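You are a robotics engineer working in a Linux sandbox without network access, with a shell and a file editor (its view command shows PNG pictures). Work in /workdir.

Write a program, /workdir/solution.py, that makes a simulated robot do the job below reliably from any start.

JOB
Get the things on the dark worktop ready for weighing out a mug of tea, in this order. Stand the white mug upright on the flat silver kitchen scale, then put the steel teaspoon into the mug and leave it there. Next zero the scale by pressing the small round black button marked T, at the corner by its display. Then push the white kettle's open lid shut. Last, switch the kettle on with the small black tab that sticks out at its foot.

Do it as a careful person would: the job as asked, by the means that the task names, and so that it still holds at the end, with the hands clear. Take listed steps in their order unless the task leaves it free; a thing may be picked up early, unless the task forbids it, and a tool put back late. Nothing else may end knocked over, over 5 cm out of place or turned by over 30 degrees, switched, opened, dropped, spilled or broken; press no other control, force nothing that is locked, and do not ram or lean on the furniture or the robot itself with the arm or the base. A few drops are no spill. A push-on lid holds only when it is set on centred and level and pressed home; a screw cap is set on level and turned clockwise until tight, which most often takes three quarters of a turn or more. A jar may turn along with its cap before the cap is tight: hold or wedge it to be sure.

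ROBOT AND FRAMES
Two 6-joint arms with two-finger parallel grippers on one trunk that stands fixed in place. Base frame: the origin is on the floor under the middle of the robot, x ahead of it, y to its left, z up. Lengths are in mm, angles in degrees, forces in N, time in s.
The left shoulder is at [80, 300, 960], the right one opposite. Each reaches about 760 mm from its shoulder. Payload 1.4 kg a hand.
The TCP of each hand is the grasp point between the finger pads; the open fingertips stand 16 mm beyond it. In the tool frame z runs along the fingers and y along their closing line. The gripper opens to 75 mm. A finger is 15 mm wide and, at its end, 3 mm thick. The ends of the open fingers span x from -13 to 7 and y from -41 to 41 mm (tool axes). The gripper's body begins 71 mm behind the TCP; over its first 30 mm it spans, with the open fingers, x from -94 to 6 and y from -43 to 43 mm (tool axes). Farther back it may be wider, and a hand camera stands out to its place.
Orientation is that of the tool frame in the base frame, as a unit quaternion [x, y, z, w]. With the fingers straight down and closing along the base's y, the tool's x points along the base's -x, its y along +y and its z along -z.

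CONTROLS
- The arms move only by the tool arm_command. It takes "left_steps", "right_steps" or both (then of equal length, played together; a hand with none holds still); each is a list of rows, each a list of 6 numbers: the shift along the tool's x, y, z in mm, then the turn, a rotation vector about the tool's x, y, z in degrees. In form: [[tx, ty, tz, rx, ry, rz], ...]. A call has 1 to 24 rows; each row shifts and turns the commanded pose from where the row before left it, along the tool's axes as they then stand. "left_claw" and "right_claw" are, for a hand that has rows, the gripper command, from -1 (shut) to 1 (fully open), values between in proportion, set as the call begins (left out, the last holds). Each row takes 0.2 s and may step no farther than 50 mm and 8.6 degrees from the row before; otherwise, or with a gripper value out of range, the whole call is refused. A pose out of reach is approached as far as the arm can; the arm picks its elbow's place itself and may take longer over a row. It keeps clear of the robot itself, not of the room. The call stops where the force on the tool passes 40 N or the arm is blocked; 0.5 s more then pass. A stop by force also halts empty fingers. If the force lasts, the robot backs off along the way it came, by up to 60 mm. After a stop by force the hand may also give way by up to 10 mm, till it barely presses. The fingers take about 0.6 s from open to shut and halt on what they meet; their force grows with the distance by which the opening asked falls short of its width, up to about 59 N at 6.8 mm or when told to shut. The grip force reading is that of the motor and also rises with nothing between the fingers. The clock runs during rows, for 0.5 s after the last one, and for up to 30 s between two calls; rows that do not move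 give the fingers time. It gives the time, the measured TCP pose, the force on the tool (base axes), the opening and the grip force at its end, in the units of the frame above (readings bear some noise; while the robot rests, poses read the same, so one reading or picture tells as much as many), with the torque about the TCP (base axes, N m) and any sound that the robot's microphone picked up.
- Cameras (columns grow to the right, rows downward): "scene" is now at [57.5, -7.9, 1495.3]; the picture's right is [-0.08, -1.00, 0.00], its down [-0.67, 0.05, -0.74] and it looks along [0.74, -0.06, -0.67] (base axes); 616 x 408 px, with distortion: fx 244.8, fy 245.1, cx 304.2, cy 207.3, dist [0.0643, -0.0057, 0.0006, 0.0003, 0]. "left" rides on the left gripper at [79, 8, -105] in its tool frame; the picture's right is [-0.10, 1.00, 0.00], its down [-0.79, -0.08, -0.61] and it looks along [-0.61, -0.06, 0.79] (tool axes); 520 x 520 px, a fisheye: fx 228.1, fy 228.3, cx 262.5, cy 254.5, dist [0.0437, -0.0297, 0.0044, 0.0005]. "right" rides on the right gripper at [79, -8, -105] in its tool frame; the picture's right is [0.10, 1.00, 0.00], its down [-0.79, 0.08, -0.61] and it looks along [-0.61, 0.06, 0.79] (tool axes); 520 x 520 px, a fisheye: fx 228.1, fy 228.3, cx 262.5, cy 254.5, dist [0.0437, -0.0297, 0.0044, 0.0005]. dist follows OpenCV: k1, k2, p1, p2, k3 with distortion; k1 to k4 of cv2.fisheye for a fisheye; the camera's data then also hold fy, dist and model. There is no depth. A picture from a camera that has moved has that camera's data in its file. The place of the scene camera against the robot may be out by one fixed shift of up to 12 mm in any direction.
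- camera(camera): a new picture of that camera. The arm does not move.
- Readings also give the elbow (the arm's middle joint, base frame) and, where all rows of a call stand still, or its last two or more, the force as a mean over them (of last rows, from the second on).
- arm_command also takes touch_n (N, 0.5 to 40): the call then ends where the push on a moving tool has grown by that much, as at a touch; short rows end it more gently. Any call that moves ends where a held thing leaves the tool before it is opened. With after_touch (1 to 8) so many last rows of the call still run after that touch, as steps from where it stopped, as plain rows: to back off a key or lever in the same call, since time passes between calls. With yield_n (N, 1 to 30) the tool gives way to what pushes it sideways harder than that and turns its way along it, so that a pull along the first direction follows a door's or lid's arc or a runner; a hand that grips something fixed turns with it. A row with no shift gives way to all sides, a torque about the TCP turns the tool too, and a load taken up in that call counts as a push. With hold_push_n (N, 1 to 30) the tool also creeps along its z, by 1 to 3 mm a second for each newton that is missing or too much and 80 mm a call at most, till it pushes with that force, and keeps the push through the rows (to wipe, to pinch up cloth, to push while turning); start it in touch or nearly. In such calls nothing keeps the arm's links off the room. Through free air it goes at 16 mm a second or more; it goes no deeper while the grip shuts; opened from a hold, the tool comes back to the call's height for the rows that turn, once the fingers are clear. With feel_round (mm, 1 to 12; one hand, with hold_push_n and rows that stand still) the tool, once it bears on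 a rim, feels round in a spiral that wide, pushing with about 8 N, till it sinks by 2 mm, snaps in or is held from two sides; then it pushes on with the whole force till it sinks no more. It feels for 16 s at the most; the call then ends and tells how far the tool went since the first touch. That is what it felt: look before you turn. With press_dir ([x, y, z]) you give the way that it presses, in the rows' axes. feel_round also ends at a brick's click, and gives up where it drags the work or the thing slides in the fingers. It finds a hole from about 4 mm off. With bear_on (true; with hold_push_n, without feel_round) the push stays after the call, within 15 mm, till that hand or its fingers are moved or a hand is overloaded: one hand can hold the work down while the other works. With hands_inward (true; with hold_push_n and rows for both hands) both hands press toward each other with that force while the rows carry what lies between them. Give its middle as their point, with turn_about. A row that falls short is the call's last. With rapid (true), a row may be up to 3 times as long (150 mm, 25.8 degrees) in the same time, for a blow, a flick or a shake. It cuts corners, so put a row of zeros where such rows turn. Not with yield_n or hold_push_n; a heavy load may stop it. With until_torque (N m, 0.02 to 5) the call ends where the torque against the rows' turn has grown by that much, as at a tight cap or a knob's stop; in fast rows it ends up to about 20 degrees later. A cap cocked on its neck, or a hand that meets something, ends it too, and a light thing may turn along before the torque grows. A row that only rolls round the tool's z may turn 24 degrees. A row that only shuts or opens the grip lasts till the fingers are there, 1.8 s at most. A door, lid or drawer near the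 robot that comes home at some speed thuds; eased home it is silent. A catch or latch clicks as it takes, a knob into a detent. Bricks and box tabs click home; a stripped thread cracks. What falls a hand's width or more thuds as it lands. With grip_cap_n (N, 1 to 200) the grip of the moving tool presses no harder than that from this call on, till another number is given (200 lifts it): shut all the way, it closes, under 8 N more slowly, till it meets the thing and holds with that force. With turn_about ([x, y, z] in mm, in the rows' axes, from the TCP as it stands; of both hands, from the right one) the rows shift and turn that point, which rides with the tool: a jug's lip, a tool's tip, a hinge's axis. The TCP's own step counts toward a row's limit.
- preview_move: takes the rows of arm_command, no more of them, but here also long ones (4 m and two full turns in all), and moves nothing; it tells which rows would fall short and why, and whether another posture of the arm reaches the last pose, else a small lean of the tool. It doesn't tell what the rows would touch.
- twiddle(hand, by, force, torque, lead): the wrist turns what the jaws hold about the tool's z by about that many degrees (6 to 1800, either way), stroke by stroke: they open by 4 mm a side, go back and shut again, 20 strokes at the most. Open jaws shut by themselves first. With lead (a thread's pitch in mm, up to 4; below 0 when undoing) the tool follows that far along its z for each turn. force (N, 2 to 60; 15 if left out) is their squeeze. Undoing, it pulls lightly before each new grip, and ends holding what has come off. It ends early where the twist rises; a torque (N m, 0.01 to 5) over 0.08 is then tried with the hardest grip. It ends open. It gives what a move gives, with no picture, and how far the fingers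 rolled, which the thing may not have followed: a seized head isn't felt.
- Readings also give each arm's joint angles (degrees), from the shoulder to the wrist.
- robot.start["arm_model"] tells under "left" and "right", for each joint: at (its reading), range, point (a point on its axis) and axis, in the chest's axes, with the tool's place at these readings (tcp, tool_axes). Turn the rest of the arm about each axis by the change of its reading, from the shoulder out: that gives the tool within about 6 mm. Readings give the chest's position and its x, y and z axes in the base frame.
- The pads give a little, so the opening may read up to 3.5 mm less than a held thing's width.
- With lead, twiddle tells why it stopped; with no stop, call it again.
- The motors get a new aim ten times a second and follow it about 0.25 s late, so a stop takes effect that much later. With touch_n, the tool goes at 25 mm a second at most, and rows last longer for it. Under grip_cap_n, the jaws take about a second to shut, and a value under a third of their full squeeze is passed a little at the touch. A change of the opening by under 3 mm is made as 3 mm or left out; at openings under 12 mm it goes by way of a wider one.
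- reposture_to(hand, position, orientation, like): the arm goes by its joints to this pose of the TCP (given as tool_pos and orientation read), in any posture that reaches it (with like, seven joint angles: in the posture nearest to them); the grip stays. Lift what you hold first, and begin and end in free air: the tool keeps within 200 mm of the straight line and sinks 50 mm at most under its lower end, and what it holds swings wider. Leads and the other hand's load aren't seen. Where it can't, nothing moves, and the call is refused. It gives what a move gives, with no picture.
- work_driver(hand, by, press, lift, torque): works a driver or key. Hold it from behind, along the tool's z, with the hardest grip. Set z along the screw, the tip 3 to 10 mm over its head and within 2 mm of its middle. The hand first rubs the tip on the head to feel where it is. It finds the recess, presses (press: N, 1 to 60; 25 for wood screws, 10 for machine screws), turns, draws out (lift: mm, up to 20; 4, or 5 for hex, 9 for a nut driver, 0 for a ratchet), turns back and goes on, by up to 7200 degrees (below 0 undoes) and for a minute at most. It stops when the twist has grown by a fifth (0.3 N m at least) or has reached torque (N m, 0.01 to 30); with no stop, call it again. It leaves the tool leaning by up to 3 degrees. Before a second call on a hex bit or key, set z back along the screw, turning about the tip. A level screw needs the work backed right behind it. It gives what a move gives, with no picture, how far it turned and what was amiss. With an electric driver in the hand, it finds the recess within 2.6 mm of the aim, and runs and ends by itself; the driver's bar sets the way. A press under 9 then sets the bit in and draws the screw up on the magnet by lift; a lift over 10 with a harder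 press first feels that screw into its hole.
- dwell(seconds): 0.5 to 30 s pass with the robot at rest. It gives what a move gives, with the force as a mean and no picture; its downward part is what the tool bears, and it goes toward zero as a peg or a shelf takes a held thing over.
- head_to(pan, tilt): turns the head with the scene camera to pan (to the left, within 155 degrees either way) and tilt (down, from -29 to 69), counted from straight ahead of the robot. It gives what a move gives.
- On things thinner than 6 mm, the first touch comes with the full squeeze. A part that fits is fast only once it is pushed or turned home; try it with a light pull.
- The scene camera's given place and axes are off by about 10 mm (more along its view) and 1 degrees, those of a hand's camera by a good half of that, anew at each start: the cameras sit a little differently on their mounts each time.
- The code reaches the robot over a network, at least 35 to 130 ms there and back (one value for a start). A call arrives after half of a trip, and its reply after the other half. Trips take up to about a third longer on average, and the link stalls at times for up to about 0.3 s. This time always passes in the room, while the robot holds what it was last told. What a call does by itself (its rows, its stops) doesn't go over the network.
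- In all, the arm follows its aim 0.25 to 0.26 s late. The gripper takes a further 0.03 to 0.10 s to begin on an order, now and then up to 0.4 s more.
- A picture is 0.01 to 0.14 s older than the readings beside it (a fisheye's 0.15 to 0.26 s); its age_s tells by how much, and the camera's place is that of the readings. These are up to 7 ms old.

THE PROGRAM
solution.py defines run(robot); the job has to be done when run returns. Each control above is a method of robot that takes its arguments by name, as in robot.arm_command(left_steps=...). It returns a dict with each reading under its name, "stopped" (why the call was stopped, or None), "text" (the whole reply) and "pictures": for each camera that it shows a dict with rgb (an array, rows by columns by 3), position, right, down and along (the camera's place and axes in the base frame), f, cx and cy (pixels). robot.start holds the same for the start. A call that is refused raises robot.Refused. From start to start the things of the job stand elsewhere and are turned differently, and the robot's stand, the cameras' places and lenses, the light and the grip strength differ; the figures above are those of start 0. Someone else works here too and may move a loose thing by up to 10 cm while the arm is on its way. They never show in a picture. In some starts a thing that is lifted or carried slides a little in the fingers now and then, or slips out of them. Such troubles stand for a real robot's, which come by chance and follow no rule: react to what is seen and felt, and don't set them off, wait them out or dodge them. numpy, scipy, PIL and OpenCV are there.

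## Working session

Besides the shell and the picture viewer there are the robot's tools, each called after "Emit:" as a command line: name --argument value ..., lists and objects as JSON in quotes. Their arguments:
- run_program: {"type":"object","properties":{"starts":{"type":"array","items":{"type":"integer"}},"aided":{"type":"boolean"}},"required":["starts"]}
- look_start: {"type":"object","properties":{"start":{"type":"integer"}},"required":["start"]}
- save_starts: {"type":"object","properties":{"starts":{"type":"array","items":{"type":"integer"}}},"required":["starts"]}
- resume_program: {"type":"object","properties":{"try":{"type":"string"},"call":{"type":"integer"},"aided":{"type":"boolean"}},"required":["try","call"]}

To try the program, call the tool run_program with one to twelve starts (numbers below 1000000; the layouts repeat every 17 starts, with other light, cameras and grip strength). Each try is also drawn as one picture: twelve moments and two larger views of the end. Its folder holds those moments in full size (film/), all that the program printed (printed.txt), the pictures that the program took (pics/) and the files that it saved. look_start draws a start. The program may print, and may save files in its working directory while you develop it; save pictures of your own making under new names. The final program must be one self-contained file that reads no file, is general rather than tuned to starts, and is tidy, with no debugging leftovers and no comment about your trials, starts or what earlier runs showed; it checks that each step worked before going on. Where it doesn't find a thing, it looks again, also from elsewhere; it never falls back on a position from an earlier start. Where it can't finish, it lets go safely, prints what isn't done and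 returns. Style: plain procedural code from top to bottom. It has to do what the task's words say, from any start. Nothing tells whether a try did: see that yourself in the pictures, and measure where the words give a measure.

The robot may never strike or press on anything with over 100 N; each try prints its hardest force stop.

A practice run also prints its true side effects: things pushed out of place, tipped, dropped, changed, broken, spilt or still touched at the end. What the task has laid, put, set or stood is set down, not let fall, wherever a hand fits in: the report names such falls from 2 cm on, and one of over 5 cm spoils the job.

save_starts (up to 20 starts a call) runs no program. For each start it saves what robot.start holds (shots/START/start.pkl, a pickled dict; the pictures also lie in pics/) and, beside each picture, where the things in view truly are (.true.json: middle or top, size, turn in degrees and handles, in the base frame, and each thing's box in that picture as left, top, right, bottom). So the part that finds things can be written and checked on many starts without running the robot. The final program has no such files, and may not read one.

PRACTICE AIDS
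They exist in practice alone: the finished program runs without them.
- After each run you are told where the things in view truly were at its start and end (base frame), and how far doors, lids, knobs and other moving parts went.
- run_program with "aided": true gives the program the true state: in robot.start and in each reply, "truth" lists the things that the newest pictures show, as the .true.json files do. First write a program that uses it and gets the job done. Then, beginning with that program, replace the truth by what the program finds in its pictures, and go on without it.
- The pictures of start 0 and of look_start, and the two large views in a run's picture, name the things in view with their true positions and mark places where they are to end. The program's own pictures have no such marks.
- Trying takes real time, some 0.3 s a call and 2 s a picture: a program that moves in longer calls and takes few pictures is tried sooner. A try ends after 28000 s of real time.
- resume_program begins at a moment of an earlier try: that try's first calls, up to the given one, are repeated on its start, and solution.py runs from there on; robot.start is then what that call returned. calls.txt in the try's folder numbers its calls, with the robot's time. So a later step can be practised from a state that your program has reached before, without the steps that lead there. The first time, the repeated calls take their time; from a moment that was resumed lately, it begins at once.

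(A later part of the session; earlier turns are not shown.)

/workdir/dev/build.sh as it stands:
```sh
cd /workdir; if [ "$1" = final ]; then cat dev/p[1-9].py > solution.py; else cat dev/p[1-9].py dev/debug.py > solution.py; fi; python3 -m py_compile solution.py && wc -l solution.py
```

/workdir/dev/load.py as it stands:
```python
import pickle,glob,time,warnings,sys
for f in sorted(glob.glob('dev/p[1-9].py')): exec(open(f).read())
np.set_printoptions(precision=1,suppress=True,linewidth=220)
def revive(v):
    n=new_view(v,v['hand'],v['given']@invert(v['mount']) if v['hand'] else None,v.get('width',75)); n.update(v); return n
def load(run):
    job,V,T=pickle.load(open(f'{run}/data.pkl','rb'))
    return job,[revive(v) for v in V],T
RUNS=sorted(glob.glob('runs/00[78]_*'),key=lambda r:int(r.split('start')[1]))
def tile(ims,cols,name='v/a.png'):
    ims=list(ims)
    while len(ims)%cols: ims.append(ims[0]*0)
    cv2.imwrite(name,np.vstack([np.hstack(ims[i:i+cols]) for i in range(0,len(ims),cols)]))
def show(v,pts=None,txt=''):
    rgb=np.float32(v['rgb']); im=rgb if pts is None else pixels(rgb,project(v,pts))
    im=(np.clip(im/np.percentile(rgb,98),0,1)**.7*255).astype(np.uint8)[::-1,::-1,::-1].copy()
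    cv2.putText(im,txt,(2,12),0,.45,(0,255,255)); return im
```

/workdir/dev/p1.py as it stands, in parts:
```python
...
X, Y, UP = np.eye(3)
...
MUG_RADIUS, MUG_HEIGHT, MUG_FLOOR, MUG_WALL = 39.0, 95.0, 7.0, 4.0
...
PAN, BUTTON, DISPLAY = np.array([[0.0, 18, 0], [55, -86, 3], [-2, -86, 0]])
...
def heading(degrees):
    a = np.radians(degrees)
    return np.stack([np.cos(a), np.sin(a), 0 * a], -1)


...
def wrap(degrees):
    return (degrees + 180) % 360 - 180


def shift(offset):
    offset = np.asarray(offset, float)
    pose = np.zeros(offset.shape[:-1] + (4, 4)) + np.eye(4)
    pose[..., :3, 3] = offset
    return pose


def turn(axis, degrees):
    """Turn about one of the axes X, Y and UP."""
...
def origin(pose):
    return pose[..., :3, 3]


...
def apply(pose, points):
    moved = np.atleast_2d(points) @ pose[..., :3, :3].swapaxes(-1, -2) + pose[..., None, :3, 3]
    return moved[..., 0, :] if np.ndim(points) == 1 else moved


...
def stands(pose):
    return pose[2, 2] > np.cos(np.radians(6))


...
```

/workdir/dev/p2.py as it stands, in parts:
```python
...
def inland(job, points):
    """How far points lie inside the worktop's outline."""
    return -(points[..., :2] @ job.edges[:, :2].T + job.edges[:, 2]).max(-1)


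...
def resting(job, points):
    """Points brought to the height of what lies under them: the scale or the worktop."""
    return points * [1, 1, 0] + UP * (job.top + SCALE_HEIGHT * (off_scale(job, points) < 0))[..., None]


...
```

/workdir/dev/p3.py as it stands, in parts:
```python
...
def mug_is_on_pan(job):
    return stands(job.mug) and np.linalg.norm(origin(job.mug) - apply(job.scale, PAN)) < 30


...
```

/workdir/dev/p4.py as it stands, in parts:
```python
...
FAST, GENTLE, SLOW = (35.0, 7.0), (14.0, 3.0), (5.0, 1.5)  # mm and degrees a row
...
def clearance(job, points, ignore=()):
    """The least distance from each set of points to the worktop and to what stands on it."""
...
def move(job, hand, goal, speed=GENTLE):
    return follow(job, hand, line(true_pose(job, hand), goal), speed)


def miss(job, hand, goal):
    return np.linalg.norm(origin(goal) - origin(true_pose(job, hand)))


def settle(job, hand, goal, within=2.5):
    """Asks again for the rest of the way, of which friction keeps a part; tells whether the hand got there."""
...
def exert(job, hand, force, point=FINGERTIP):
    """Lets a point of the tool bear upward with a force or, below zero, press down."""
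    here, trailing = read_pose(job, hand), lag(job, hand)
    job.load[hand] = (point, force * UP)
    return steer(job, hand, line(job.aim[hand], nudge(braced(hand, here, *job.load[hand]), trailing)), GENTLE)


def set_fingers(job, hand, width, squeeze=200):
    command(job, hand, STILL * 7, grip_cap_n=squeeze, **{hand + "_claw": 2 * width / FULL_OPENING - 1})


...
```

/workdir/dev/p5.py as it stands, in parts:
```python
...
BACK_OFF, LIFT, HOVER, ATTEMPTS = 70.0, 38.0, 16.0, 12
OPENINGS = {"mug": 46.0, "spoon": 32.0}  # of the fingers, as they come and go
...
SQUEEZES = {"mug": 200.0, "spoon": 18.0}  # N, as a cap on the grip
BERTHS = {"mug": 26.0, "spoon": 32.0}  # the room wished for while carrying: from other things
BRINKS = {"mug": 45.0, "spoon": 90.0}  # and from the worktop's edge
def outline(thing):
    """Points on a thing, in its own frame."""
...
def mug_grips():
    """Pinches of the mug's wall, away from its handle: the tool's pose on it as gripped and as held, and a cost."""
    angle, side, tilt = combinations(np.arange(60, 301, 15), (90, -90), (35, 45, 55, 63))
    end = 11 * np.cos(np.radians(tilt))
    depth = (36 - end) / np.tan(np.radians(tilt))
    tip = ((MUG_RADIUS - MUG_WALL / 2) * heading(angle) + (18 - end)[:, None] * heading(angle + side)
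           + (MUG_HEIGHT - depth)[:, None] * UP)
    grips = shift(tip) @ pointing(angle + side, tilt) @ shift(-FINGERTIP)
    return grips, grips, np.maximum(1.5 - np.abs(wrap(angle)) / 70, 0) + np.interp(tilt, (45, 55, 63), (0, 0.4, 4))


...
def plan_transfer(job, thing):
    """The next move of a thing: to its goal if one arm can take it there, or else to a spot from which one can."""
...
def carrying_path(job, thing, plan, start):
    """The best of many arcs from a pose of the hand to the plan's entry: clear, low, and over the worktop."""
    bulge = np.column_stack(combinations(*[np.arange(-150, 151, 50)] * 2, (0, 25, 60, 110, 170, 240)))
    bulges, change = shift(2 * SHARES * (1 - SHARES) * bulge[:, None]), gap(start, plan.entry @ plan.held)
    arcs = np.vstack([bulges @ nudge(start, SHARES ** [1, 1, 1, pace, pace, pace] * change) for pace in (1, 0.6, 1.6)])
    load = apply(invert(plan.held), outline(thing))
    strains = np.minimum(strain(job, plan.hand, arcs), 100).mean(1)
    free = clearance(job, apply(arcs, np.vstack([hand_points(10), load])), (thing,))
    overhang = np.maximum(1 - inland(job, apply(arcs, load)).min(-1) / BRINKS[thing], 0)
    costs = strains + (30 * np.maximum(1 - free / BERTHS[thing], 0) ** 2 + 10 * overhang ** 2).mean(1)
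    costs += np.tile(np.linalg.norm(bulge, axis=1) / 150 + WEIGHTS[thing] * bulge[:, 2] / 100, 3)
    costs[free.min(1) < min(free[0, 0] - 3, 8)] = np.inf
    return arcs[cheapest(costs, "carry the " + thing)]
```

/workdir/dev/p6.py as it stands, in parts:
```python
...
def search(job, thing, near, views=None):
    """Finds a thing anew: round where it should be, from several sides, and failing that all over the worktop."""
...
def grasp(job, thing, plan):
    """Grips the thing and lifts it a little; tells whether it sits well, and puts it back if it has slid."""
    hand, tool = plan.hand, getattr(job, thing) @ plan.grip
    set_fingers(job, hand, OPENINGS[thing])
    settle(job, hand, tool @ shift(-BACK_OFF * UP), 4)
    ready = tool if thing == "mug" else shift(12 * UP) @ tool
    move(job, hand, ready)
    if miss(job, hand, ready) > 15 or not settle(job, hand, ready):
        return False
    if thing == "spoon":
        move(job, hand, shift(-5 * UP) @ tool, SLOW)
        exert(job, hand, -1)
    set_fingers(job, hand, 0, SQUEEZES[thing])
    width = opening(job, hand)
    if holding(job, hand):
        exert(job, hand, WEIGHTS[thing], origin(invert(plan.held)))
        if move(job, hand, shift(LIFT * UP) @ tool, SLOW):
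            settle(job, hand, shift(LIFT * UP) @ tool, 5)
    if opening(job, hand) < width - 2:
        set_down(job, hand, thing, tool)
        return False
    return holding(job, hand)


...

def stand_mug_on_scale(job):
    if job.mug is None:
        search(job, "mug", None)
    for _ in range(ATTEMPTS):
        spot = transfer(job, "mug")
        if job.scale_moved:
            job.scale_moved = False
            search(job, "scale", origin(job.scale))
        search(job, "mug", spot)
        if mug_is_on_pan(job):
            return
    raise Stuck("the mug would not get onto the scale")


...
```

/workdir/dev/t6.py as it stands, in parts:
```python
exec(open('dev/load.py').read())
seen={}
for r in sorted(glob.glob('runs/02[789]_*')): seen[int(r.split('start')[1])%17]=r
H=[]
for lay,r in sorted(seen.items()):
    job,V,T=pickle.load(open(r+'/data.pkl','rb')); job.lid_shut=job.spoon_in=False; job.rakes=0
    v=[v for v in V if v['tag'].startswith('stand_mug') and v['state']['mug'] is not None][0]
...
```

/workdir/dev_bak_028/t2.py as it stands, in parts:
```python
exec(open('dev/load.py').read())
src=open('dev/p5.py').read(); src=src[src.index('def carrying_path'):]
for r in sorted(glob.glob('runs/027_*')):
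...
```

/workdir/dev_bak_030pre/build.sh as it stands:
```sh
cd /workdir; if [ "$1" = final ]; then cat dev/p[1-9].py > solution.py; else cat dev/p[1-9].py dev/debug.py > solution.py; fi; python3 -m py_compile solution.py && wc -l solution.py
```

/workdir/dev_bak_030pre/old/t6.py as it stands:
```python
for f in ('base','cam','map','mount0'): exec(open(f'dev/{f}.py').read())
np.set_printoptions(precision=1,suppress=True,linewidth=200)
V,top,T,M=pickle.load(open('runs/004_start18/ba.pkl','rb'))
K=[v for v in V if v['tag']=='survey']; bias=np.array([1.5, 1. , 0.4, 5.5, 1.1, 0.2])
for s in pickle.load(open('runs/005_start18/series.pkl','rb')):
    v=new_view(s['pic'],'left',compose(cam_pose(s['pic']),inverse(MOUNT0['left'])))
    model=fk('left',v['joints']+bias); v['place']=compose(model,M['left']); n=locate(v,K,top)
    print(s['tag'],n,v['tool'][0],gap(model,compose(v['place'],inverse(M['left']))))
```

View /workdir/v/a.png

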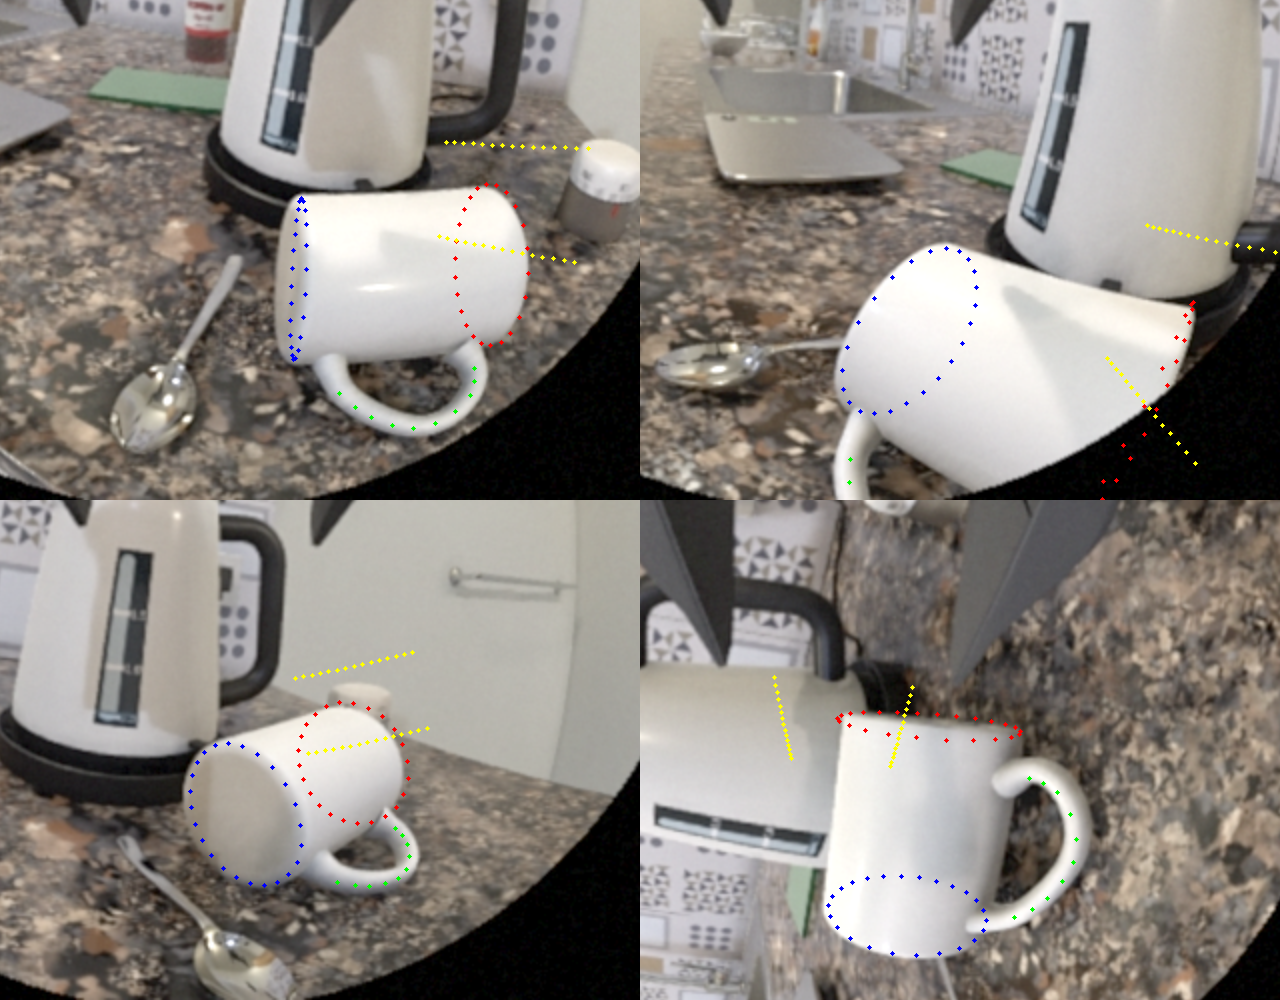

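```bash
cd /workdir && python3 - <<'EOF'
s=open('dev/p6.py').read()
old=s[s.index('    hand, tool = plan.hand, getattr(job, thing) @ plan.grip\n'):s.index('    set_fingers(job, hand, 0, SQUEEZES[thing])')]
new='''    hand, start = plan.hand, getattr(job, thing)
    tool = start @ plan.grip
    set_fingers(job, hand, OPENINGS[thing])
    for rise in (LIFT + 4, 0) if thing == "mug" else (LIFT, 12):
        station = start @ shift(rise * UP) @ plan.grip
        move(job, hand, station)
        if miss(job, hand, station) > 15 or not settle(job, hand, station, 4 if rise > 12 else 2.5):
            return False
    if thing == "spoon":
        move(job, hand, shift(-5 * UP) @ tool, SLOW)
        exert(job, hand, -1)
'''
s=s.replace(old,new)
s=s.replace('''        search(job, "mug", spot)
        if mug_is_on_pan(job):
''','''        search(job, "mug", spot)
        if not stands(job.mug):
            search(job, "mug", resting(job, apply(job.mug, MUG_HEIGHT / 2 * UP)))
        if mug_is_on_pan(job):
''')
open('dev/p6.py','w').write(s)
s=open('dev/p5.py').read()
s=s.replace('''    overhang = np.maximum(1 - inland(job, apply(arcs, load)).min(-1) / BRINKS[thing], 0)
    costs = strains + (30 * np.maximum(1 - free / BERTHS[thing], 0) ** 2 + 10 * overhang ** 2).mean(1)
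''','''    shadow = resting(job, apply(arcs, load))
    overhang = np.maximum(1 - inland(job, shadow).min(-1) / BRINKS[thing], 0)
    overlap = np.clip(-clearance(job, shadow, (thing, "top", "scale")), 0, 14)
    costs = strains + (30 * np.maximum(1 - free / BERTHS[thing], 0) ** 2 + 10 * overhang ** 2 + overlap / 2).mean(1)
''')
open('dev/p5.py','w').write(s)
EOF
python3 dev/t6.py | grep -v "spoon 0" | cut -c1-150
cat > dev/mc2.py <<'EOF'
exec(open('dev/load.py').read())
from multiprocessing import Pool
seen={}
for r in sorted(glob.glob('runs/02[789]_*')): seen[int(r.split('start')[1])%17]=r
src=open('dev/p5.py').read()
def one(item):
    lay,r=item; rng=np.random.default_rng(lay)
    job,V,T=pickle.load(open(r+'/data.pkl','rb')); job.lid_shut=job.spoon_in=False; job.rakes=0
    v=[v for v in V if v['tag'].startswith('stand_mug') and v['state']['mug'] is not None][0]
    for k,x in v['state'].items(): setattr(job,k,x)
    a,b=origin(job.mug),apply(job.scale,PAN); out=[]
    while len(out)<4:
        yaw=rng.uniform(0,360); tilt=rng.choice([88,88,88,41])
        c=(a+rng.uniform(.2,.7)*(b-a))*[1,1,0]+rng.normal(0,15,3)*[1,1,0]+job.top*UP
        pose=shift(c+37*np.sin(np.radians(tilt))*UP+(20*heading(yaw) if tilt>60 else 0))@turn(UP,yaw)@turn(Y,tilt)@turn(UP,rng.choice([-62,62]) if tilt>60 else 0)
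        pts=apply(pose,outline('mug'))
        if clearance(job,pts,('mug','top','spoon'))<0 or inland(job,pts).min()<-5: continue
        job.mug=pose; row=[]
        for tilts in ("(35, 45, 55, 63)","(35, 45, 55, 63, 72)","(20, 35, 45, 55, 63, 72, 78)"):
            exec(src.replace("(35, 45, 55, 63))",tilts+")"),globals())
            try:
                p=plan_transfer(job,'mug'); carrying_path(job,'mug',p,shift(LIFT*UP)@pose@p.grip); row.append(p.cost)
            except Stuck as e: row.append(np.inf if 'carry' not in str(e) else -1)
        out.append((tilt,wrap(yaw),*c[:2],*row))
    return out
R=np.array(sum(Pool(4).map(one,sorted(seen.items())),[]))
R=R[np.lexsort((np.abs(R[:,1]),R[:,0]))]
print(R[~np.isfinite(R[:,4])|(R[:,4]<0)]); print(len(R),(np.isfinite(R[:,4:])&(R[:,4:]>0)).sum(0))
EOF
nproc; python3 dev/mc2.py
```

```text
0 r hop 4.1 [ 648. -354.] [565.  25.] len 389 hmax 38 hmean 38 inland 23 (23 81) free(no top) 21 over spoon 7 strain 0.0
1 r hop 3.4 [ 512. -402.] [540. -75.] len 374 hmax 38 hmean 38 inland 38 (38 84) free(no top) 24 over spoon 5 strain 0.0
3 r hop 3.8 [ 565. -295.] [565.  -0.] len 302 hmax 38 hmean 38 inland 91 (91 93) free(no top) 20 over spoon 5 strain 0.0
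5 l fin 1.0 [ 540. -100.] [638. 186.] len 304 hmax 56 hmean 47 inland 75 (75 170) free(no top) 24 over spoon 6 strain 0.5
6 l fin 1.1 [565. -75.] [643. 184.] len 274 hmax 56 hmean 47 inland 91 (91 167) free(no top) 25 over spoon 5 strain 0.9
7 l fin 0.8 [ 540. -100.] [650. 182.] len 304 hmax 56 hmean 47 inland 67 (67 170) free(no top) 27 over spoon 11 strain 0.3
8 r fin 2.1 [ 488. -461.] [577.  27.] len 496 hmax 56 hmean 47 inland 56 (56 164) free(no top) 29 over spoon 5 strain 0.3
10 r fin 1.3 [ 524. -359.] [578.  28.] len 392 hmax 56 hmean 47 inland 98 (98 164) free(no top) 20 over spoon 5 strain 0.4
11 r hop 3.9 [ 502. -476.] [ 515. -125.] len 357 hmax 38 hmean 38 inland 35 (35 85) free(no top) 20 over spoon 11 strain 0.0
15 r fin 2.1 [ 484. -398.] [582.  24.] len 433 hmax 56 hmean 47 inland 53 (53 155) free(no top) 28 over spoon 12 strain 0.6
16 r fin 2.0 [ 510. -532.] [584.  22.] len 562 hmax 56 hmean 47 inland 34 (34 159) free(no top) 26 over spoon 4 strain 0.8
48.928571428571395
2
[[  41.   -20.5  623.    42.8    inf    inf    inf]
 [  41.    27.1  529.8 -267.     inf    inf    4.4]
 [  41.    46.3  538.8 -216.5    inf    4.4    4.3]
 [  41.   -48.7  571.6  -77.7    inf    4.7    4.2]
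 [  88.    -6.9  559.4  -57.6    inf    inf    inf]
 [  88.     8.9  550.6 -149.5    inf    inf    inf]
 [  88.    12.8  569.5  -28.3    inf    inf    inf]
 [  88.    22.4  582.9 -126.7    inf    inf    inf]
 [  88.   -29.8  528.7 -314.7    inf    inf    inf]
 [  88.    30.8  598.6   -8.3    inf    inf    inf]
 [  88.   -43.1  612.6   34.2    inf    inf    inf]
 [  88.    48.   587.6  -35.9    inf    5.2    4.5]
 [  88.   -51.3  629.9 -244.9    inf    inf    inf]
 [  88.    55.8  552.2 -213.1    inf    4.6    4.5]]
68 [54 58 59]
```

```bash
cd /workdir && python3 - <<'EOF'
s=open('dev/p5.py').read()
s=s.replace("(90, -90), (35, 45, 55, 63))","(90, -90), (35, 45, 55, 63, 72))")
s=s.replace('''    return grips, grips, np.maximum(1.5 - np.abs(wrap(angle)) / 70, 0) + np.interp(tilt, (45, 55, 63), (0, 0.4, 4))
''','''    shallow = np.interp(tilt, (45, 55, 63, 72), (0, 0.4, 4, 12))
    return grips, grips, np.maximum(1.5 - np.abs(wrap(angle)) / 70, 0) + shallow
''')
open('dev/p5.py','w').write(s)
EOF
sh dev/build.sh; cat dev/mugdrop.py >> solution.py; echo '_MODE="lean"' >> solution.py; python3 -m py_compile solution.py
```

```text
1566 solution.py
```

Emit:
run_program --starts '[110,114,115,118,120,122,124,125]'

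```text
start 110: the program ran to its end; ended at 238 s after 101 calls; force stops 0; side effects: tea mug tipped; tea mug was dropped, not set down; mug was let fall 5 cm into its place; picture: runs/031_start110/film.png
truly, at the start (base frame, mm): mug middle [496.0, -447.0, 957.0], turned 62.0 degrees; kitchen scale pan top [587.0, 42.0, 928.0], turned 180.0 degrees; teaspoon middle [490.0, -211.0, 917.0], turned -48.0 degrees; kitchen scale tare button middle [532.0, 146.0, 929.0], slid to -0.0 (shut 0.0, open 2.0); kettle lid middle [713.0, -305.0, 1182.0], turned to 82.0 degrees (shut 0.0, open 82.0); kettle switch middle [615.0, -307.0, 948.0], turned to 0.0 degrees (shut 0.0, open 14.0); kitchen scale middle [587.0, 60.0, 919.0], turned 180.0 degrees
truly, at the end (base frame, mm): mug middle [644.0, -134.0, 945.0], turned 37.0 degrees; kitchen scale pan top [588.0, 42.0, 928.0], turned 180.0 degrees; teaspoon middle [490.0, -211.0, 917.0], turned -48.0 degrees; tea mug top [606.0, -112.0, 948.0], turned 37.0 degrees; kitchen scale tare button middle [533.0, 146.0, 929.0], slid to -0.0 (shut 0.0, open 2.0); kettle lid middle [713.0, -305.0, 1182.0], turned to 81.9 degrees (shut 0.0, open 82.0); kettle switch middle [616.0, -308.0, 948.0], turned to 0.0 degrees (shut 0.0, open 14.0); dial middle [700.0, -480.0, 958.0], turned to 0.0 degrees (shut 0.0, open 355.0); kitchen timer middle [700.0, -480.0, 927.0], turned -90.0 degrees
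truly, parts that move: kitchen scale tare button slides from 0 (shut) to 2 (open) mm: -0 at the start, -0 to -0 on the way, -0 at the end; kettle lid turns from 0 (shut) to 82 (open) degrees: 82 at the start, 81.9 to 82 on the way, 81.9 at the end; kettle switch turns from 0 (shut) to 14 (open) degrees: 0 at the start, 0 to 0 on the way, 0 at the end; dial turns from 0 (shut) to 355 (open) degrees: 0 at the start, 0 to 0 on the way, 0 at the end; top sink counter drawer slides from 0 (shut) to 475 (open) mm: 0 at the start, 0 to 0 on the way, 0 at the end; second sink counter drawer slides from 0 (shut) to 475 (open) mm: 0 at the start, 0 to 0 on the way, 0 at the end; tap spout turns from 0 (shut) to 60 (open) degrees: 0 at the start, 0 to 0 on the way, 0 at the end; tap lever turns from 0 (shut) to 40 (open) degrees: 0 at the start, 0 to 0 on the way, 0 at the end
Stopped: neither arm can move the mug. Not done: stand the mug on the scale, put the spoon into the mug, zero the scale, shut the kettle's lid, switch the kettle on.

start 114: the program ran to its end; ended at 325 s after 143 calls; force stops 0; side effects: tea mug tipped; picture: runs/031_start114/film.png
truly, at the start (base frame, mm): mug middle [553.0, -219.0, 957.0], turned 89.0 degrees; kitchen scale pan top [637.0, 192.0, 928.0], turned 180.0 degrees; teaspoon middle [507.0, 35.0, 917.0], turned -79.0 degrees; kitchen scale tare button middle [582.0, 296.0, 929.0], slid to -0.0 (shut 0.0, open 2.0); kettle lid middle [763.0, -155.0, 1182.0], turned to 82.0 degrees (shut 0.0, open 82.0); kettle switch middle [665.0, -157.0, 948.0], turned to 0.0 degrees (shut 0.0, open 14.0); kitchen scale middle [637.0, 210.0, 919.0], turned 180.0 degrees; kitchen timer middle [750.0, -330.0, 927.0],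 turned -90.0 degrees; dial middle [750.0, -330.0, 958.0], turned to 0.0 degrees (shut 0.0, open 355.0); top sink counter drawer middle [719.0, -89.0, 787.0], slid to 0.0 (shut 0.0, open 475.0); kettle base middle [762.0, -102.0, 921.0], turned -90.0 degrees; kettle middle [762.0, -133.0, 1024.0], turned -90.0 degrees
truly, at the end (base frame, mm): mug middle [688.0, 14.0, 941.0], turned 26.0 degrees; kitchen scale pan top [638.0, 192.0, 928.0], turned -180.0 degrees; teaspoon middle [507.0, 35.0, 917.0], turned -79.0 degrees; tea mug top [655.0, 43.0, 948.0], turned 26.0 degrees; kitchen scale tare button middle [582.0, 296.0, 929.0], slid to -0.0 (shut 0.0, open 2.0); kettle lid middle [763.0, -155.0, 1182.0], turned to 81.9 degrees (shut 0.0, open 82.0); kettle switch middle [665.0, -158.0, 948.0], turned to 0.0 degrees (shut 0.0, open 14.0)
truly, parts that move: kitchen scale tare button slides from 0 (shut) to 2 (open) mm: -0 at the start, -0 to -0 on the way, -0 at the end; kettle lid turns from 0 (shut) to 82 (open) degrees: 82 at the start, 81.9 to 82 on the way, 81.9 at the end; kettle switch turns from 0 (shut) to 14 (open) degrees: 0 at the start, 0 to 0 on the way, 0 at the end; dial turns from 0 (shut) to 355 (open) degrees: 0 at the start, 0 to 0 on the way, 0 at the end; top sink counter drawer slides from 0 (shut) to 475 (open) mm: 0 at the start, 0 to 0 on the way, 0 at the end; second sink counter drawer slides from 0 (shut) to 475 (open) mm: 0 at the start, 0 to 0 on the way, 0 at the end
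Stopped: neither arm can move the mug. Not done: stand the mug on the scale, put the spoon into the mug, zero the scale, shut the kettle's lid, switch the kettle on.

start 115: the program ran to its end; ended at 245 s after 104 calls; force stops 0; side effects: tea mug tipped; mug was let fall 5 cm into its place; picture: runs/031_start115/film.png
truly, at the start (base frame, mm): mug middle [546.0, -355.0, 957.0], turned -84.0 degrees; kitchen scale pan top [587.0, 42.0, 928.0], turned 180.0 degrees; teaspoon middle [451.0, -99.0, 917.0], turned 72.0 degrees; kitchen scale tare button middle [532.0, 146.0, 929.0], slid to -0.0 (shut 0.0, open 2.0); kettle lid middle [713.0, -305.0, 1182.0], turned to 82.0 degrees (shut 0.0, open 82.0); kettle switch middle [615.0, -307.0, 948.0], turned to 0.0 degrees (shut 0.0, open 14.0); kitchen scale middle [587.0, 60.0, 919.0], turned 180.0 degrees; top sink counter drawer middle [669.0, -239.0, 787.0], slid to 0.0 (shut 0.0, open 475.0); kettle base middle [712.0, -252.0, 921.0], turned -90.0 degrees; kettle middle [712.0, -283.0, 1024.0], turned -90.0 degrees; kitchen timer middle [700.0, -480.0, 927.0], turned -90.0 degrees; dial middle [700.0, -480.0, 958.0], turned to 0.0 degrees (shut 0.0, open 355.0); second sink counter drawer middle [669.0, -239.0, 641.0], slid to 0.0 (shut 0.0, open 475.0)
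truly, at the end (base frame, mm): mug middle [602.0, -145.0, 941.0], turned 32.0 degrees; kitchen scale pan top [588.0, 42.0, 928.0], turned 180.0 degrees; teaspoon middle [451.0, -99.0, 917.0], turned 72.0 degrees; tea mug top [567.0, -119.0, 948.0], turned 32.0 degrees; kitchen scale tare button middle [533.0, 146.0, 929.0], slid to -0.0 (shut 0.0, open 2.0); kettle lid middle [713.0, -305.0, 1182.0], turned to 81.9 degrees (shut 0.0, open 82.0); kettle switch middle [616.0, -307.0, 939.0], turned to 14.0 degrees (shut 0.0, open 14.0); dial middle [700.0, -480.0, 958.0], turned to 0.0 degrees (shut 0.0, open 355.0); kitchen timer middle [700.0, -480.0, 927.0], turned -90.0 degrees
truly, parts that move: kitchen scale tare button slides from 0 (shut) to 2 (open) mm: -0 at the start, -0 to -0 on the way, -0 at the end; kettle lid turns from 0 (shut) to 82 (open) degrees: 82 at the start, 81.9 to 82 on the way, 81.9 at the end; kettle switch turns from 0 (shut) to 14 (open) degrees: 0 at the start, 0 to 14 on the way, 14 at the end; top sink counter drawer slides from 0 (shut) to 475 (open) mm: 0 at the start, 0 to 0 on the way, 0 at the end; dial turns from 0 (shut) to 355 (open) degrees: 0 at the start, 0 to 0 on the way, 0 at the end; second sink counter drawer slides from 0 (shut) to 475 (open) mm: 0 at the start, 0 to 0 on the way, 0 at the end
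Stopped: neither arm can move the mug. Not done: stand the mug on the scale, put the spoon into the mug, zero the scale, shut the kettle's lid, switch the kettle on.

start 118: the program ran to its end; ended at 552 s after 249 calls; force stops 1, the hardest at 40 N; side effects: tea mug tipped; picture: runs/031_start118/film.png
truly, at the start (base frame, mm): mug middle [548.0, -516.0, 957.0], turned 5.0 degrees; kitchen scale pan top [587.0, 42.0, 928.0], turned 180.0 degrees; teaspoon middle [558.0, -89.0, 917.0], turned 173.0 degrees; tea mug top [530.0, -518.0, 917.0], turned 5.0 degrees; kitchen scale tare button middle [532.0, 146.0, 929.0], slid to -0.0 (shut 0.0, open 2.0); kettle lid middle [713.0, -305.0, 1182.0], turned to 82.0 degrees (shut 0.0, open 82.0); kettle switch middle [615.0, -307.0, 948.0], turned to 0.0 degrees (shut 0.0, open 14.0); kitchen scale middle [587.0, 60.0, 919.0], turned 180.0 degrees
truly, at the end (base frame, mm): mug middle [567.0, -218.0, 941.0], turned 55.0 degrees; kitchen scale pan top [588.0, 42.0, 928.0], turned -180.0 degrees; teaspoon middle [558.0, -75.0, 917.0], turned 174.0 degrees; tea mug top [524.0, -208.0, 948.0], turned 55.0 degrees; kitchen scale tare button middle [532.0, 146.0, 929.0], slid to -0.0 (shut 0.0, open 2.0); kettle lid middle [713.0, -305.0, 1182.0], turned to 81.8 degrees (shut 0.0, open 82.0); kettle switch middle [617.0, -307.0, 939.0], turned to 14.0 degrees (shut 0.0, open 14.0); dial middle [700.0, -480.0, 958.0], turned to 0.0 degrees (shut 0.0, open 355.0); kitchen timer middle [700.0, -480.0, 927.0], turned -90.0 degrees; kettle middle [712.0, -283.0, 1024.0], turned -90.0 degrees
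truly, parts that move: kitchen scale tare button slides from 0 (shut) to 2 (open) mm: -0 at the start, -0 to -0 on the way, -0 at the end; kettle lid turns from 0 (shut) to 82 (open) degrees: 82 at the start, 81.8 to 82 on the way, 81.8 at the end; kettle switch turns from 0 (shut) to 14 (open) degrees: 0 at the start, 0 to 14 on the way, 14 at the end; dial turns from 0 (shut) to 355 (open) degrees: 0 at the start, 0 to 0 on the way, 0 at the end; top sink counter drawer slides from 0 (shut) to 475 (open) mm: 0 at the start, 0 to 0 on the way, 0 at the end; second sink counter drawer slides from 0 (shut) to 475 (open) mm: 0 at the start, 0 to 0 on the way, 0 at the end; tap spout turns from 0 (shut) to 60 (open) degrees: 0 at the start, 0 to 0 on the way, 0 at the end
Stopped: neither arm can move the mug. Not done: stand the mug on the scale, put the spoon into the mug, zero the scale, shut the kettle's lid, switch the kettle on.

start 120: the program ran to its end; ended at 480 s after 210 calls; force stops 0; side effects: tea mug tipped; picture: runs/031_start120/film.png
truly, at the start (base frame, mm): mug middle [525.0, -400.0, 957.0], turned 43.0 degrees; kitchen scale pan top [637.0, 92.0, 928.0], turned 180.0 degrees; teaspoon middle [562.0, -214.0, 917.0], turned -52.0 degrees; tea mug top [512.0, -412.0, 917.0], turned 43.0 degrees; kitchen scale tare button middle [582.0, 196.0, 929.0], slid to -0.0 (shut 0.0, open 2.0); kettle lid middle [763.0, -255.0, 1182.0], turned to 82.0 degrees (shut 0.0, open 82.0); kettle switch middle [665.0, -257.0, 948.0], turned to 0.0 degrees (shut 0.0, open 14.0); kitchen scale middle [637.0, 110.0, 919.0], turned 180.0 degrees
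truly, at the end (base frame, mm): mug middle [661.0, -107.0, 942.0], turned 55.0 degrees; kitchen scale pan top [638.0, 92.0, 928.0], turned -180.0 degrees; teaspoon middle [612.0, -162.0, 917.0], turned -169.0 degrees; tea mug top [618.0, -98.0, 948.0], turned 55.0 degrees; kitchen scale tare button middle [583.0, 196.0, 929.0], slid to -0.0 (shut 0.0, open 2.0); kettle lid middle [763.0, -256.0, 1182.0], turned to 81.8 degrees (shut 0.0, open 82.0); kettle switch middle [666.0, -258.0, 948.0], turned to 0.0 degrees (shut 0.0, open 14.0)
truly, parts that move: kitchen scale tare button slides from 0 (shut) to 2 (open) mm: -0 at the start, -0 to -0 on the way, -0 at the end; kettle lid turns from 0 (shut) to 82 (open) degrees: 82 at the start, 81.8 to 82 on the way, 81.8 at the end; kettle switch turns from 0 (shut) to 14 (open) degrees: 0 at the start, 0 to 0 on the way, 0 at the end; top sink counter drawer slides from 0 (shut) to 475 (open) mm: 0 at the start, 0 to 0 on the way, 0 at the end; dial turns from 0 (shut) to 355 (open) degrees: 0 at the start, 0 to 0 on the way, 0 at the end; second sink counter drawer slides from 0 (shut) to 475 (open) mm: 0 at the start, 0 to 0 on the way, 0 at the end
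Stopped: neither arm can move the mug. Not done: stand the mug on the scale, put the spoon into the mug, zero the scale, shut the kettle's lid, switch the kettle on.

start 122: the program ran to its end; ended at 444 s after 201 calls; force stops 0; side effects: none; picture: runs/031_start122/film.png
truly, at the start (base frame, mm): mug middle [551.0, -305.0, 957.0], turned -143.0 degrees; kitchen scale pan top [637.0, 192.0, 928.0], turned 180.0 degrees; teaspoon middle [568.0, -94.0, 917.0], turned -173.0 degrees; tea mug top [565.0, -294.0, 917.0], turned -143.0 degrees; kitchen scale tare button middle [582.0, 296.0, 929.0], slid to -0.0 (shut 0.0, open 2.0); kettle lid middle [763.0, -155.0, 1182.0], turned to 82.0 degrees (shut 0.0, open 82.0); kettle switch middle [665.0, -157.0, 948.0], turned to 0.0 degrees (shut 0.0, open 14.0); kitchen scale middle [637.0, 210.0, 919.0], turned 180.0 degrees
truly, at the end (base frame, mm): mug middle [655.0, 197.0, 975.0], turned 39.0 degrees; kitchen scale pan top [638.0, 192.0, 928.0], turned 180.0 degrees; teaspoon middle [556.0, -123.0, 917.0], turned 173.0 degrees; tea mug top [641.0, 186.0, 935.0], turned 39.0 degrees; kitchen scale tare button middle [583.0, 296.0, 929.0], slid to -0.0 (shut 0.0, open 2.0); kettle lid middle [763.0, -155.0, 1182.0], turned to 82.0 degrees (shut 0.0, open 82.0); kettle switch middle [665.0, -157.0, 948.0], turned to 0.0 degrees (shut 0.0, open 14.0); kitchen scale middle [638.0, 210.0, 919.0], turned 180.0 degrees
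truly, parts that move: kitchen scale tare button slides from 0 (shut) to 2 (open) mm: -0 at the start, -0 to -0 on the way, -0 at the end; kettle lid turns from 0 (shut) to 82 (open) degrees: 82 at the start, 82 to 82 on the way, 82 at the end; kettle switch turns from 0 (shut) to 14 (open) degrees: 0 at the start, 0 to 0 on the way, 0 at the end; top sink counter drawer slides from 0 (shut) to 475 (open) mm: 0 at the start, 0 to 0 on the way, 0 at the end; dial turns from 0 (shut) to 355 (open) degrees: 0 at the start, 0 to 0 on the way, 0 at the end; second sink counter drawer slides from 0 (shut) to 475 (open) mm: 0 at the start, 0 to 0 on the way, 0 at the end
Stopped: practice ends here. Not done: put the spoon into the mug, zero the scale, shut the kettle's lid, switch the kettle on.

start 124: the program ran to its end; ended at 355 s after 160 calls; force stops 0; side effects: none; picture: runs/031_start124/film.png
truly, at the start (base frame, mm): mug middle [532.0, -211.0, 957.0], turned 65.0 degrees; kitchen scale pan top [637.0, 192.0, 928.0], turned 180.0 degrees; teaspoon middle [565.0, -27.0, 917.0], turned -19.0 degrees; kitchen scale tare button middle [582.0, 296.0, 929.0], slid to -0.0 (shut 0.0, open 2.0); kettle lid middle [763.0, -155.0, 1182.0], turned to 82.0 degrees (shut 0.0, open 82.0); kettle switch middle [665.0, -157.0, 948.0], turned to 0.0 degrees (shut 0.0, open 14.0); kitchen scale middle [637.0, 210.0, 919.0], turned 180.0 degrees; kitchen timer middle [750.0, -330.0, 927.0], turned -90.0 degrees; dial middle [750.0, -330.0, 958.0], turned to 0.0 degrees (shut 0.0, open 355.0)
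truly, at the end (base frame, mm): mug middle [660.0, 192.0, 975.0], turned 16.0 degrees; kitchen scale pan top [638.0, 192.0, 928.0], turned 180.0 degrees; teaspoon middle [669.0, -17.0, 917.0], turned 180.0 degrees; tea mug top [642.0, 187.0, 935.0], turned 16.0 degrees; kitchen scale tare button middle [583.0, 296.0, 929.0], slid to -0.0 (shut 0.0, open 2.0); kettle lid middle [763.0, -155.0, 1182.0], turned to 82.0 degrees (shut 0.0, open 82.0); kettle switch middle [665.0, -157.0, 948.0], turned to 0.0 degrees (shut 0.0, open 14.0)
truly, parts that move: kitchen scale tare button slides from 0 (shut) to 2 (open) mm: -0 at the start, -0 to -0 on the way, -0 at the end; kettle lid turns from 0 (shut) to 82 (open) degrees: 82 at the start, 82 to 82 on the way, 82 at the end; kettle switch turns from 0 (shut) to 14 (open) degrees: 0 at the start, 0 to 0 on the way, 0 at the end; dial turns from 0 (shut) to 355 (open) degrees: 0 at the start, 0 to 0 on the way, 0 at the end; top sink counter drawer slides from 0 (shut) to 475 (open) mm: 0 at the start, 0 to 0 on the way, 0 at the end; second sink counter drawer slides from 0 (shut) to 475 (open) mm: 0 at the start, 0 to 0 on the way, 0 at the end
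Stopped: practice ends here. Not done: put the spoon into the mug, zero the scale, shut the kettle's lid, switch the kettle on.

start 125: the program ran to its end; ended at 350 s after 163 calls; force stops 0; side effects: none; picture: runs/031_start125/film.png
truly, at the start (base frame, mm): mug middle [559.0, -175.0, 957.0], turned -50.0 degrees; kitchen scale pan top [637.0, 192.0, 928.0], turned 180.0 degrees; teaspoon middle [579.0, 12.0, 917.0], turned -18.0 degrees; tea mug top [547.0, -161.0, 917.0], turned -50.0 degrees; kitchen scale tare button middle [582.0, 296.0, 929.0], slid to -0.0 (shut 0.0, open 2.0); kettle lid middle [763.0, -155.0, 1182.0], turned to 82.0 degrees (shut 0.0, open 82.0); kettle switch middle [665.0, -157.0, 948.0], turned to 0.0 degrees (shut 0.0, open 14.0); kitchen scale middle [637.0, 210.0, 919.0], turned 180.0 degrees; kitchen timer middle [750.0, -330.0, 927.0], turned -90.0 degrees; dial middle [750.0, -330.0, 958.0], turned to 0.0 degrees (shut 0.0, open 355.0); top sink counter drawer middle [719.0, -89.0, 787.0], slid to 0.0 (shut 0.0, open 475.0); kettle base middle [762.0, -102.0, 921.0], turned -90.0 degrees; kettle middle [762.0, -133.0, 1024.0], turned -90.0 degrees
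truly, at the end (base frame, mm): mug middle [652.0, 199.0, 975.0], turned 44.0 degrees; kitchen scale pan top [638.0, 193.0, 928.0], turned 180.0 degrees; teaspoon middle [571.0, -56.0, 917.0], turned -62.0 degrees; tea mug top [639.0, 187.0, 935.0], turned 44.0 degrees; kitchen scale tare button middle [583.0, 297.0, 929.0], slid to -0.0 (shut 0.0, open 2.0); kettle lid middle [763.0, -155.0, 1182.0], turned to 82.0 degrees (shut 0.0, open 82.0); kettle switch middle [665.0, -157.0, 948.0], turned to 0.0 degrees (shut 0.0, open 14.0)
truly, parts that move: kitchen scale tare button slides from 0 (shut) to 2 (open) mm: -0 at the start, -0 to -0 on the way, -0 at the end; kettle lid turns from 0 (shut) to 82 (open) degrees: 82 at the start, 82 to 82 on the way, 82 at the end; kettle switch turns from 0 (shut) to 14 (open) degrees: 0 at the start, 0 to 0 on the way, 0 at the end; dial turns from 0 (shut) to 355 (open) degrees: 0 at the start, 0 to 0 on the way, 0 at the end; top sink counter drawer slides from 0 (shut) to 475 (open) mm: 0 at the start, 0 to 0 on the way, 0 at the end; second sink counter drawer slides from 0 (shut) to 475 (open) mm: 0 at the start, 0 to 0 on the way, 0 at the end
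Stopped: practice ends here. Not done: put the spoon into the mug, zero the scale, shut the kettle's lid, switch the kettle on.
```

```bash
cd /workdir && python3 dev/brief.py 'runs/031_*' | sed 's/Not done.*//' | cut -c1-600
```

```text
031_start110 | mu rF 2.2 DROP at 564 -57 54 TILT 89 to -61 TILT 90 to 120 | mu lF 1.9 GRASP-FAIL TILT 95 to 120 TILT 89 to -51 Stopped: neither arm can move the mug. 
031_start114 | mu rh 4.3 | mu lF 1.0 DROP at 633 90 51 TILT 18 to -90 TILT 18 to -93 | mu lF 4.2 DROP at 627 92 52 TILT 93 to -61 TILT 91 to -62 Stopped: neither arm can move the mug. 
031_start115 | mu rF 2.2 DROP at 556 -48 51 TILT 85 to -73 TILT 88 to -73 | mu rF 5.1 <#71 tip[608.6 -168.3 64.0] heard: click> DROP at 529 -49 90 TILT 87 to -57 TILT 90 to -52 Stopped: neither arm can move the mug. 
031_start118 | mu rF 2.1 DROP at 553 -90 53 TILT 88 to -85 TILT 90 to -83 | mu rF 12.9 GRASP-FAIL TILT 89 to -89 TILT 90 to 92 | mu lF 2.7 GRASP-FAIL TILT 90 to -65 TILT 91 to 114 | mu rF 2.1 GRASP-FAIL TILT 91 to 120 TILT 88 to -61 | mu rF 13.6 <#188 tip[577.3 -304.3 17.1] heard: click> GRASP-FAIL <#196 tip[580.6 -293.4 15.6] the force on the tool passed its limit at 40 N (the readings are from > <#197 tip[549.0 -324.2 66.8] stops so far: 1, the hardest at 40 N> <#198 tip[548.9 -324.0 69.0] stops so far: 1, the hardest at 40 N> <#199 tip[561.9 -199.1 159.5] stops so far: 1, the hardest at 40 
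031_start120 | mu rh 3.5 DROP at 578 -251 40 | mu rh 3.4 | mu lF 0.6 DROP at 575 1 44 TILT 92 to 136 TILT 95 to 133 | mu lF 1.2 GRASP-FAIL TILT 94 to 124 TILT 96 to 124 | mu rh 8.5 GRASP-FAIL TILT 92 to 148 TILT 87 to -32 Stopped: neither arm can move the mug. 
031_start122 | mu rh 3.8 DROP at 568 -83 39 | mu rh 3.5 | mu lF 0.6 DROP at 580 89 46 TILT 92 to 86 TILT 86 to -96 | mu rh 3.5 | mu lF 0.6 Stopped: practice ends here. 
031_start124 | mu rh 4.3 | mu lF 1.0 DROP at 555 -54 45 | mu lF 0.7 DROP at 611 76 48 | mu lF 0.5 Stopped: practice ends here. 
031_start125 | mu rh 3.8 | mu lF 0.7 DROP at 610 72 49 | mu lF 0.6 DROP at 608 67 39 | mu lF 0.6 Stopped: practice ends here. 
```

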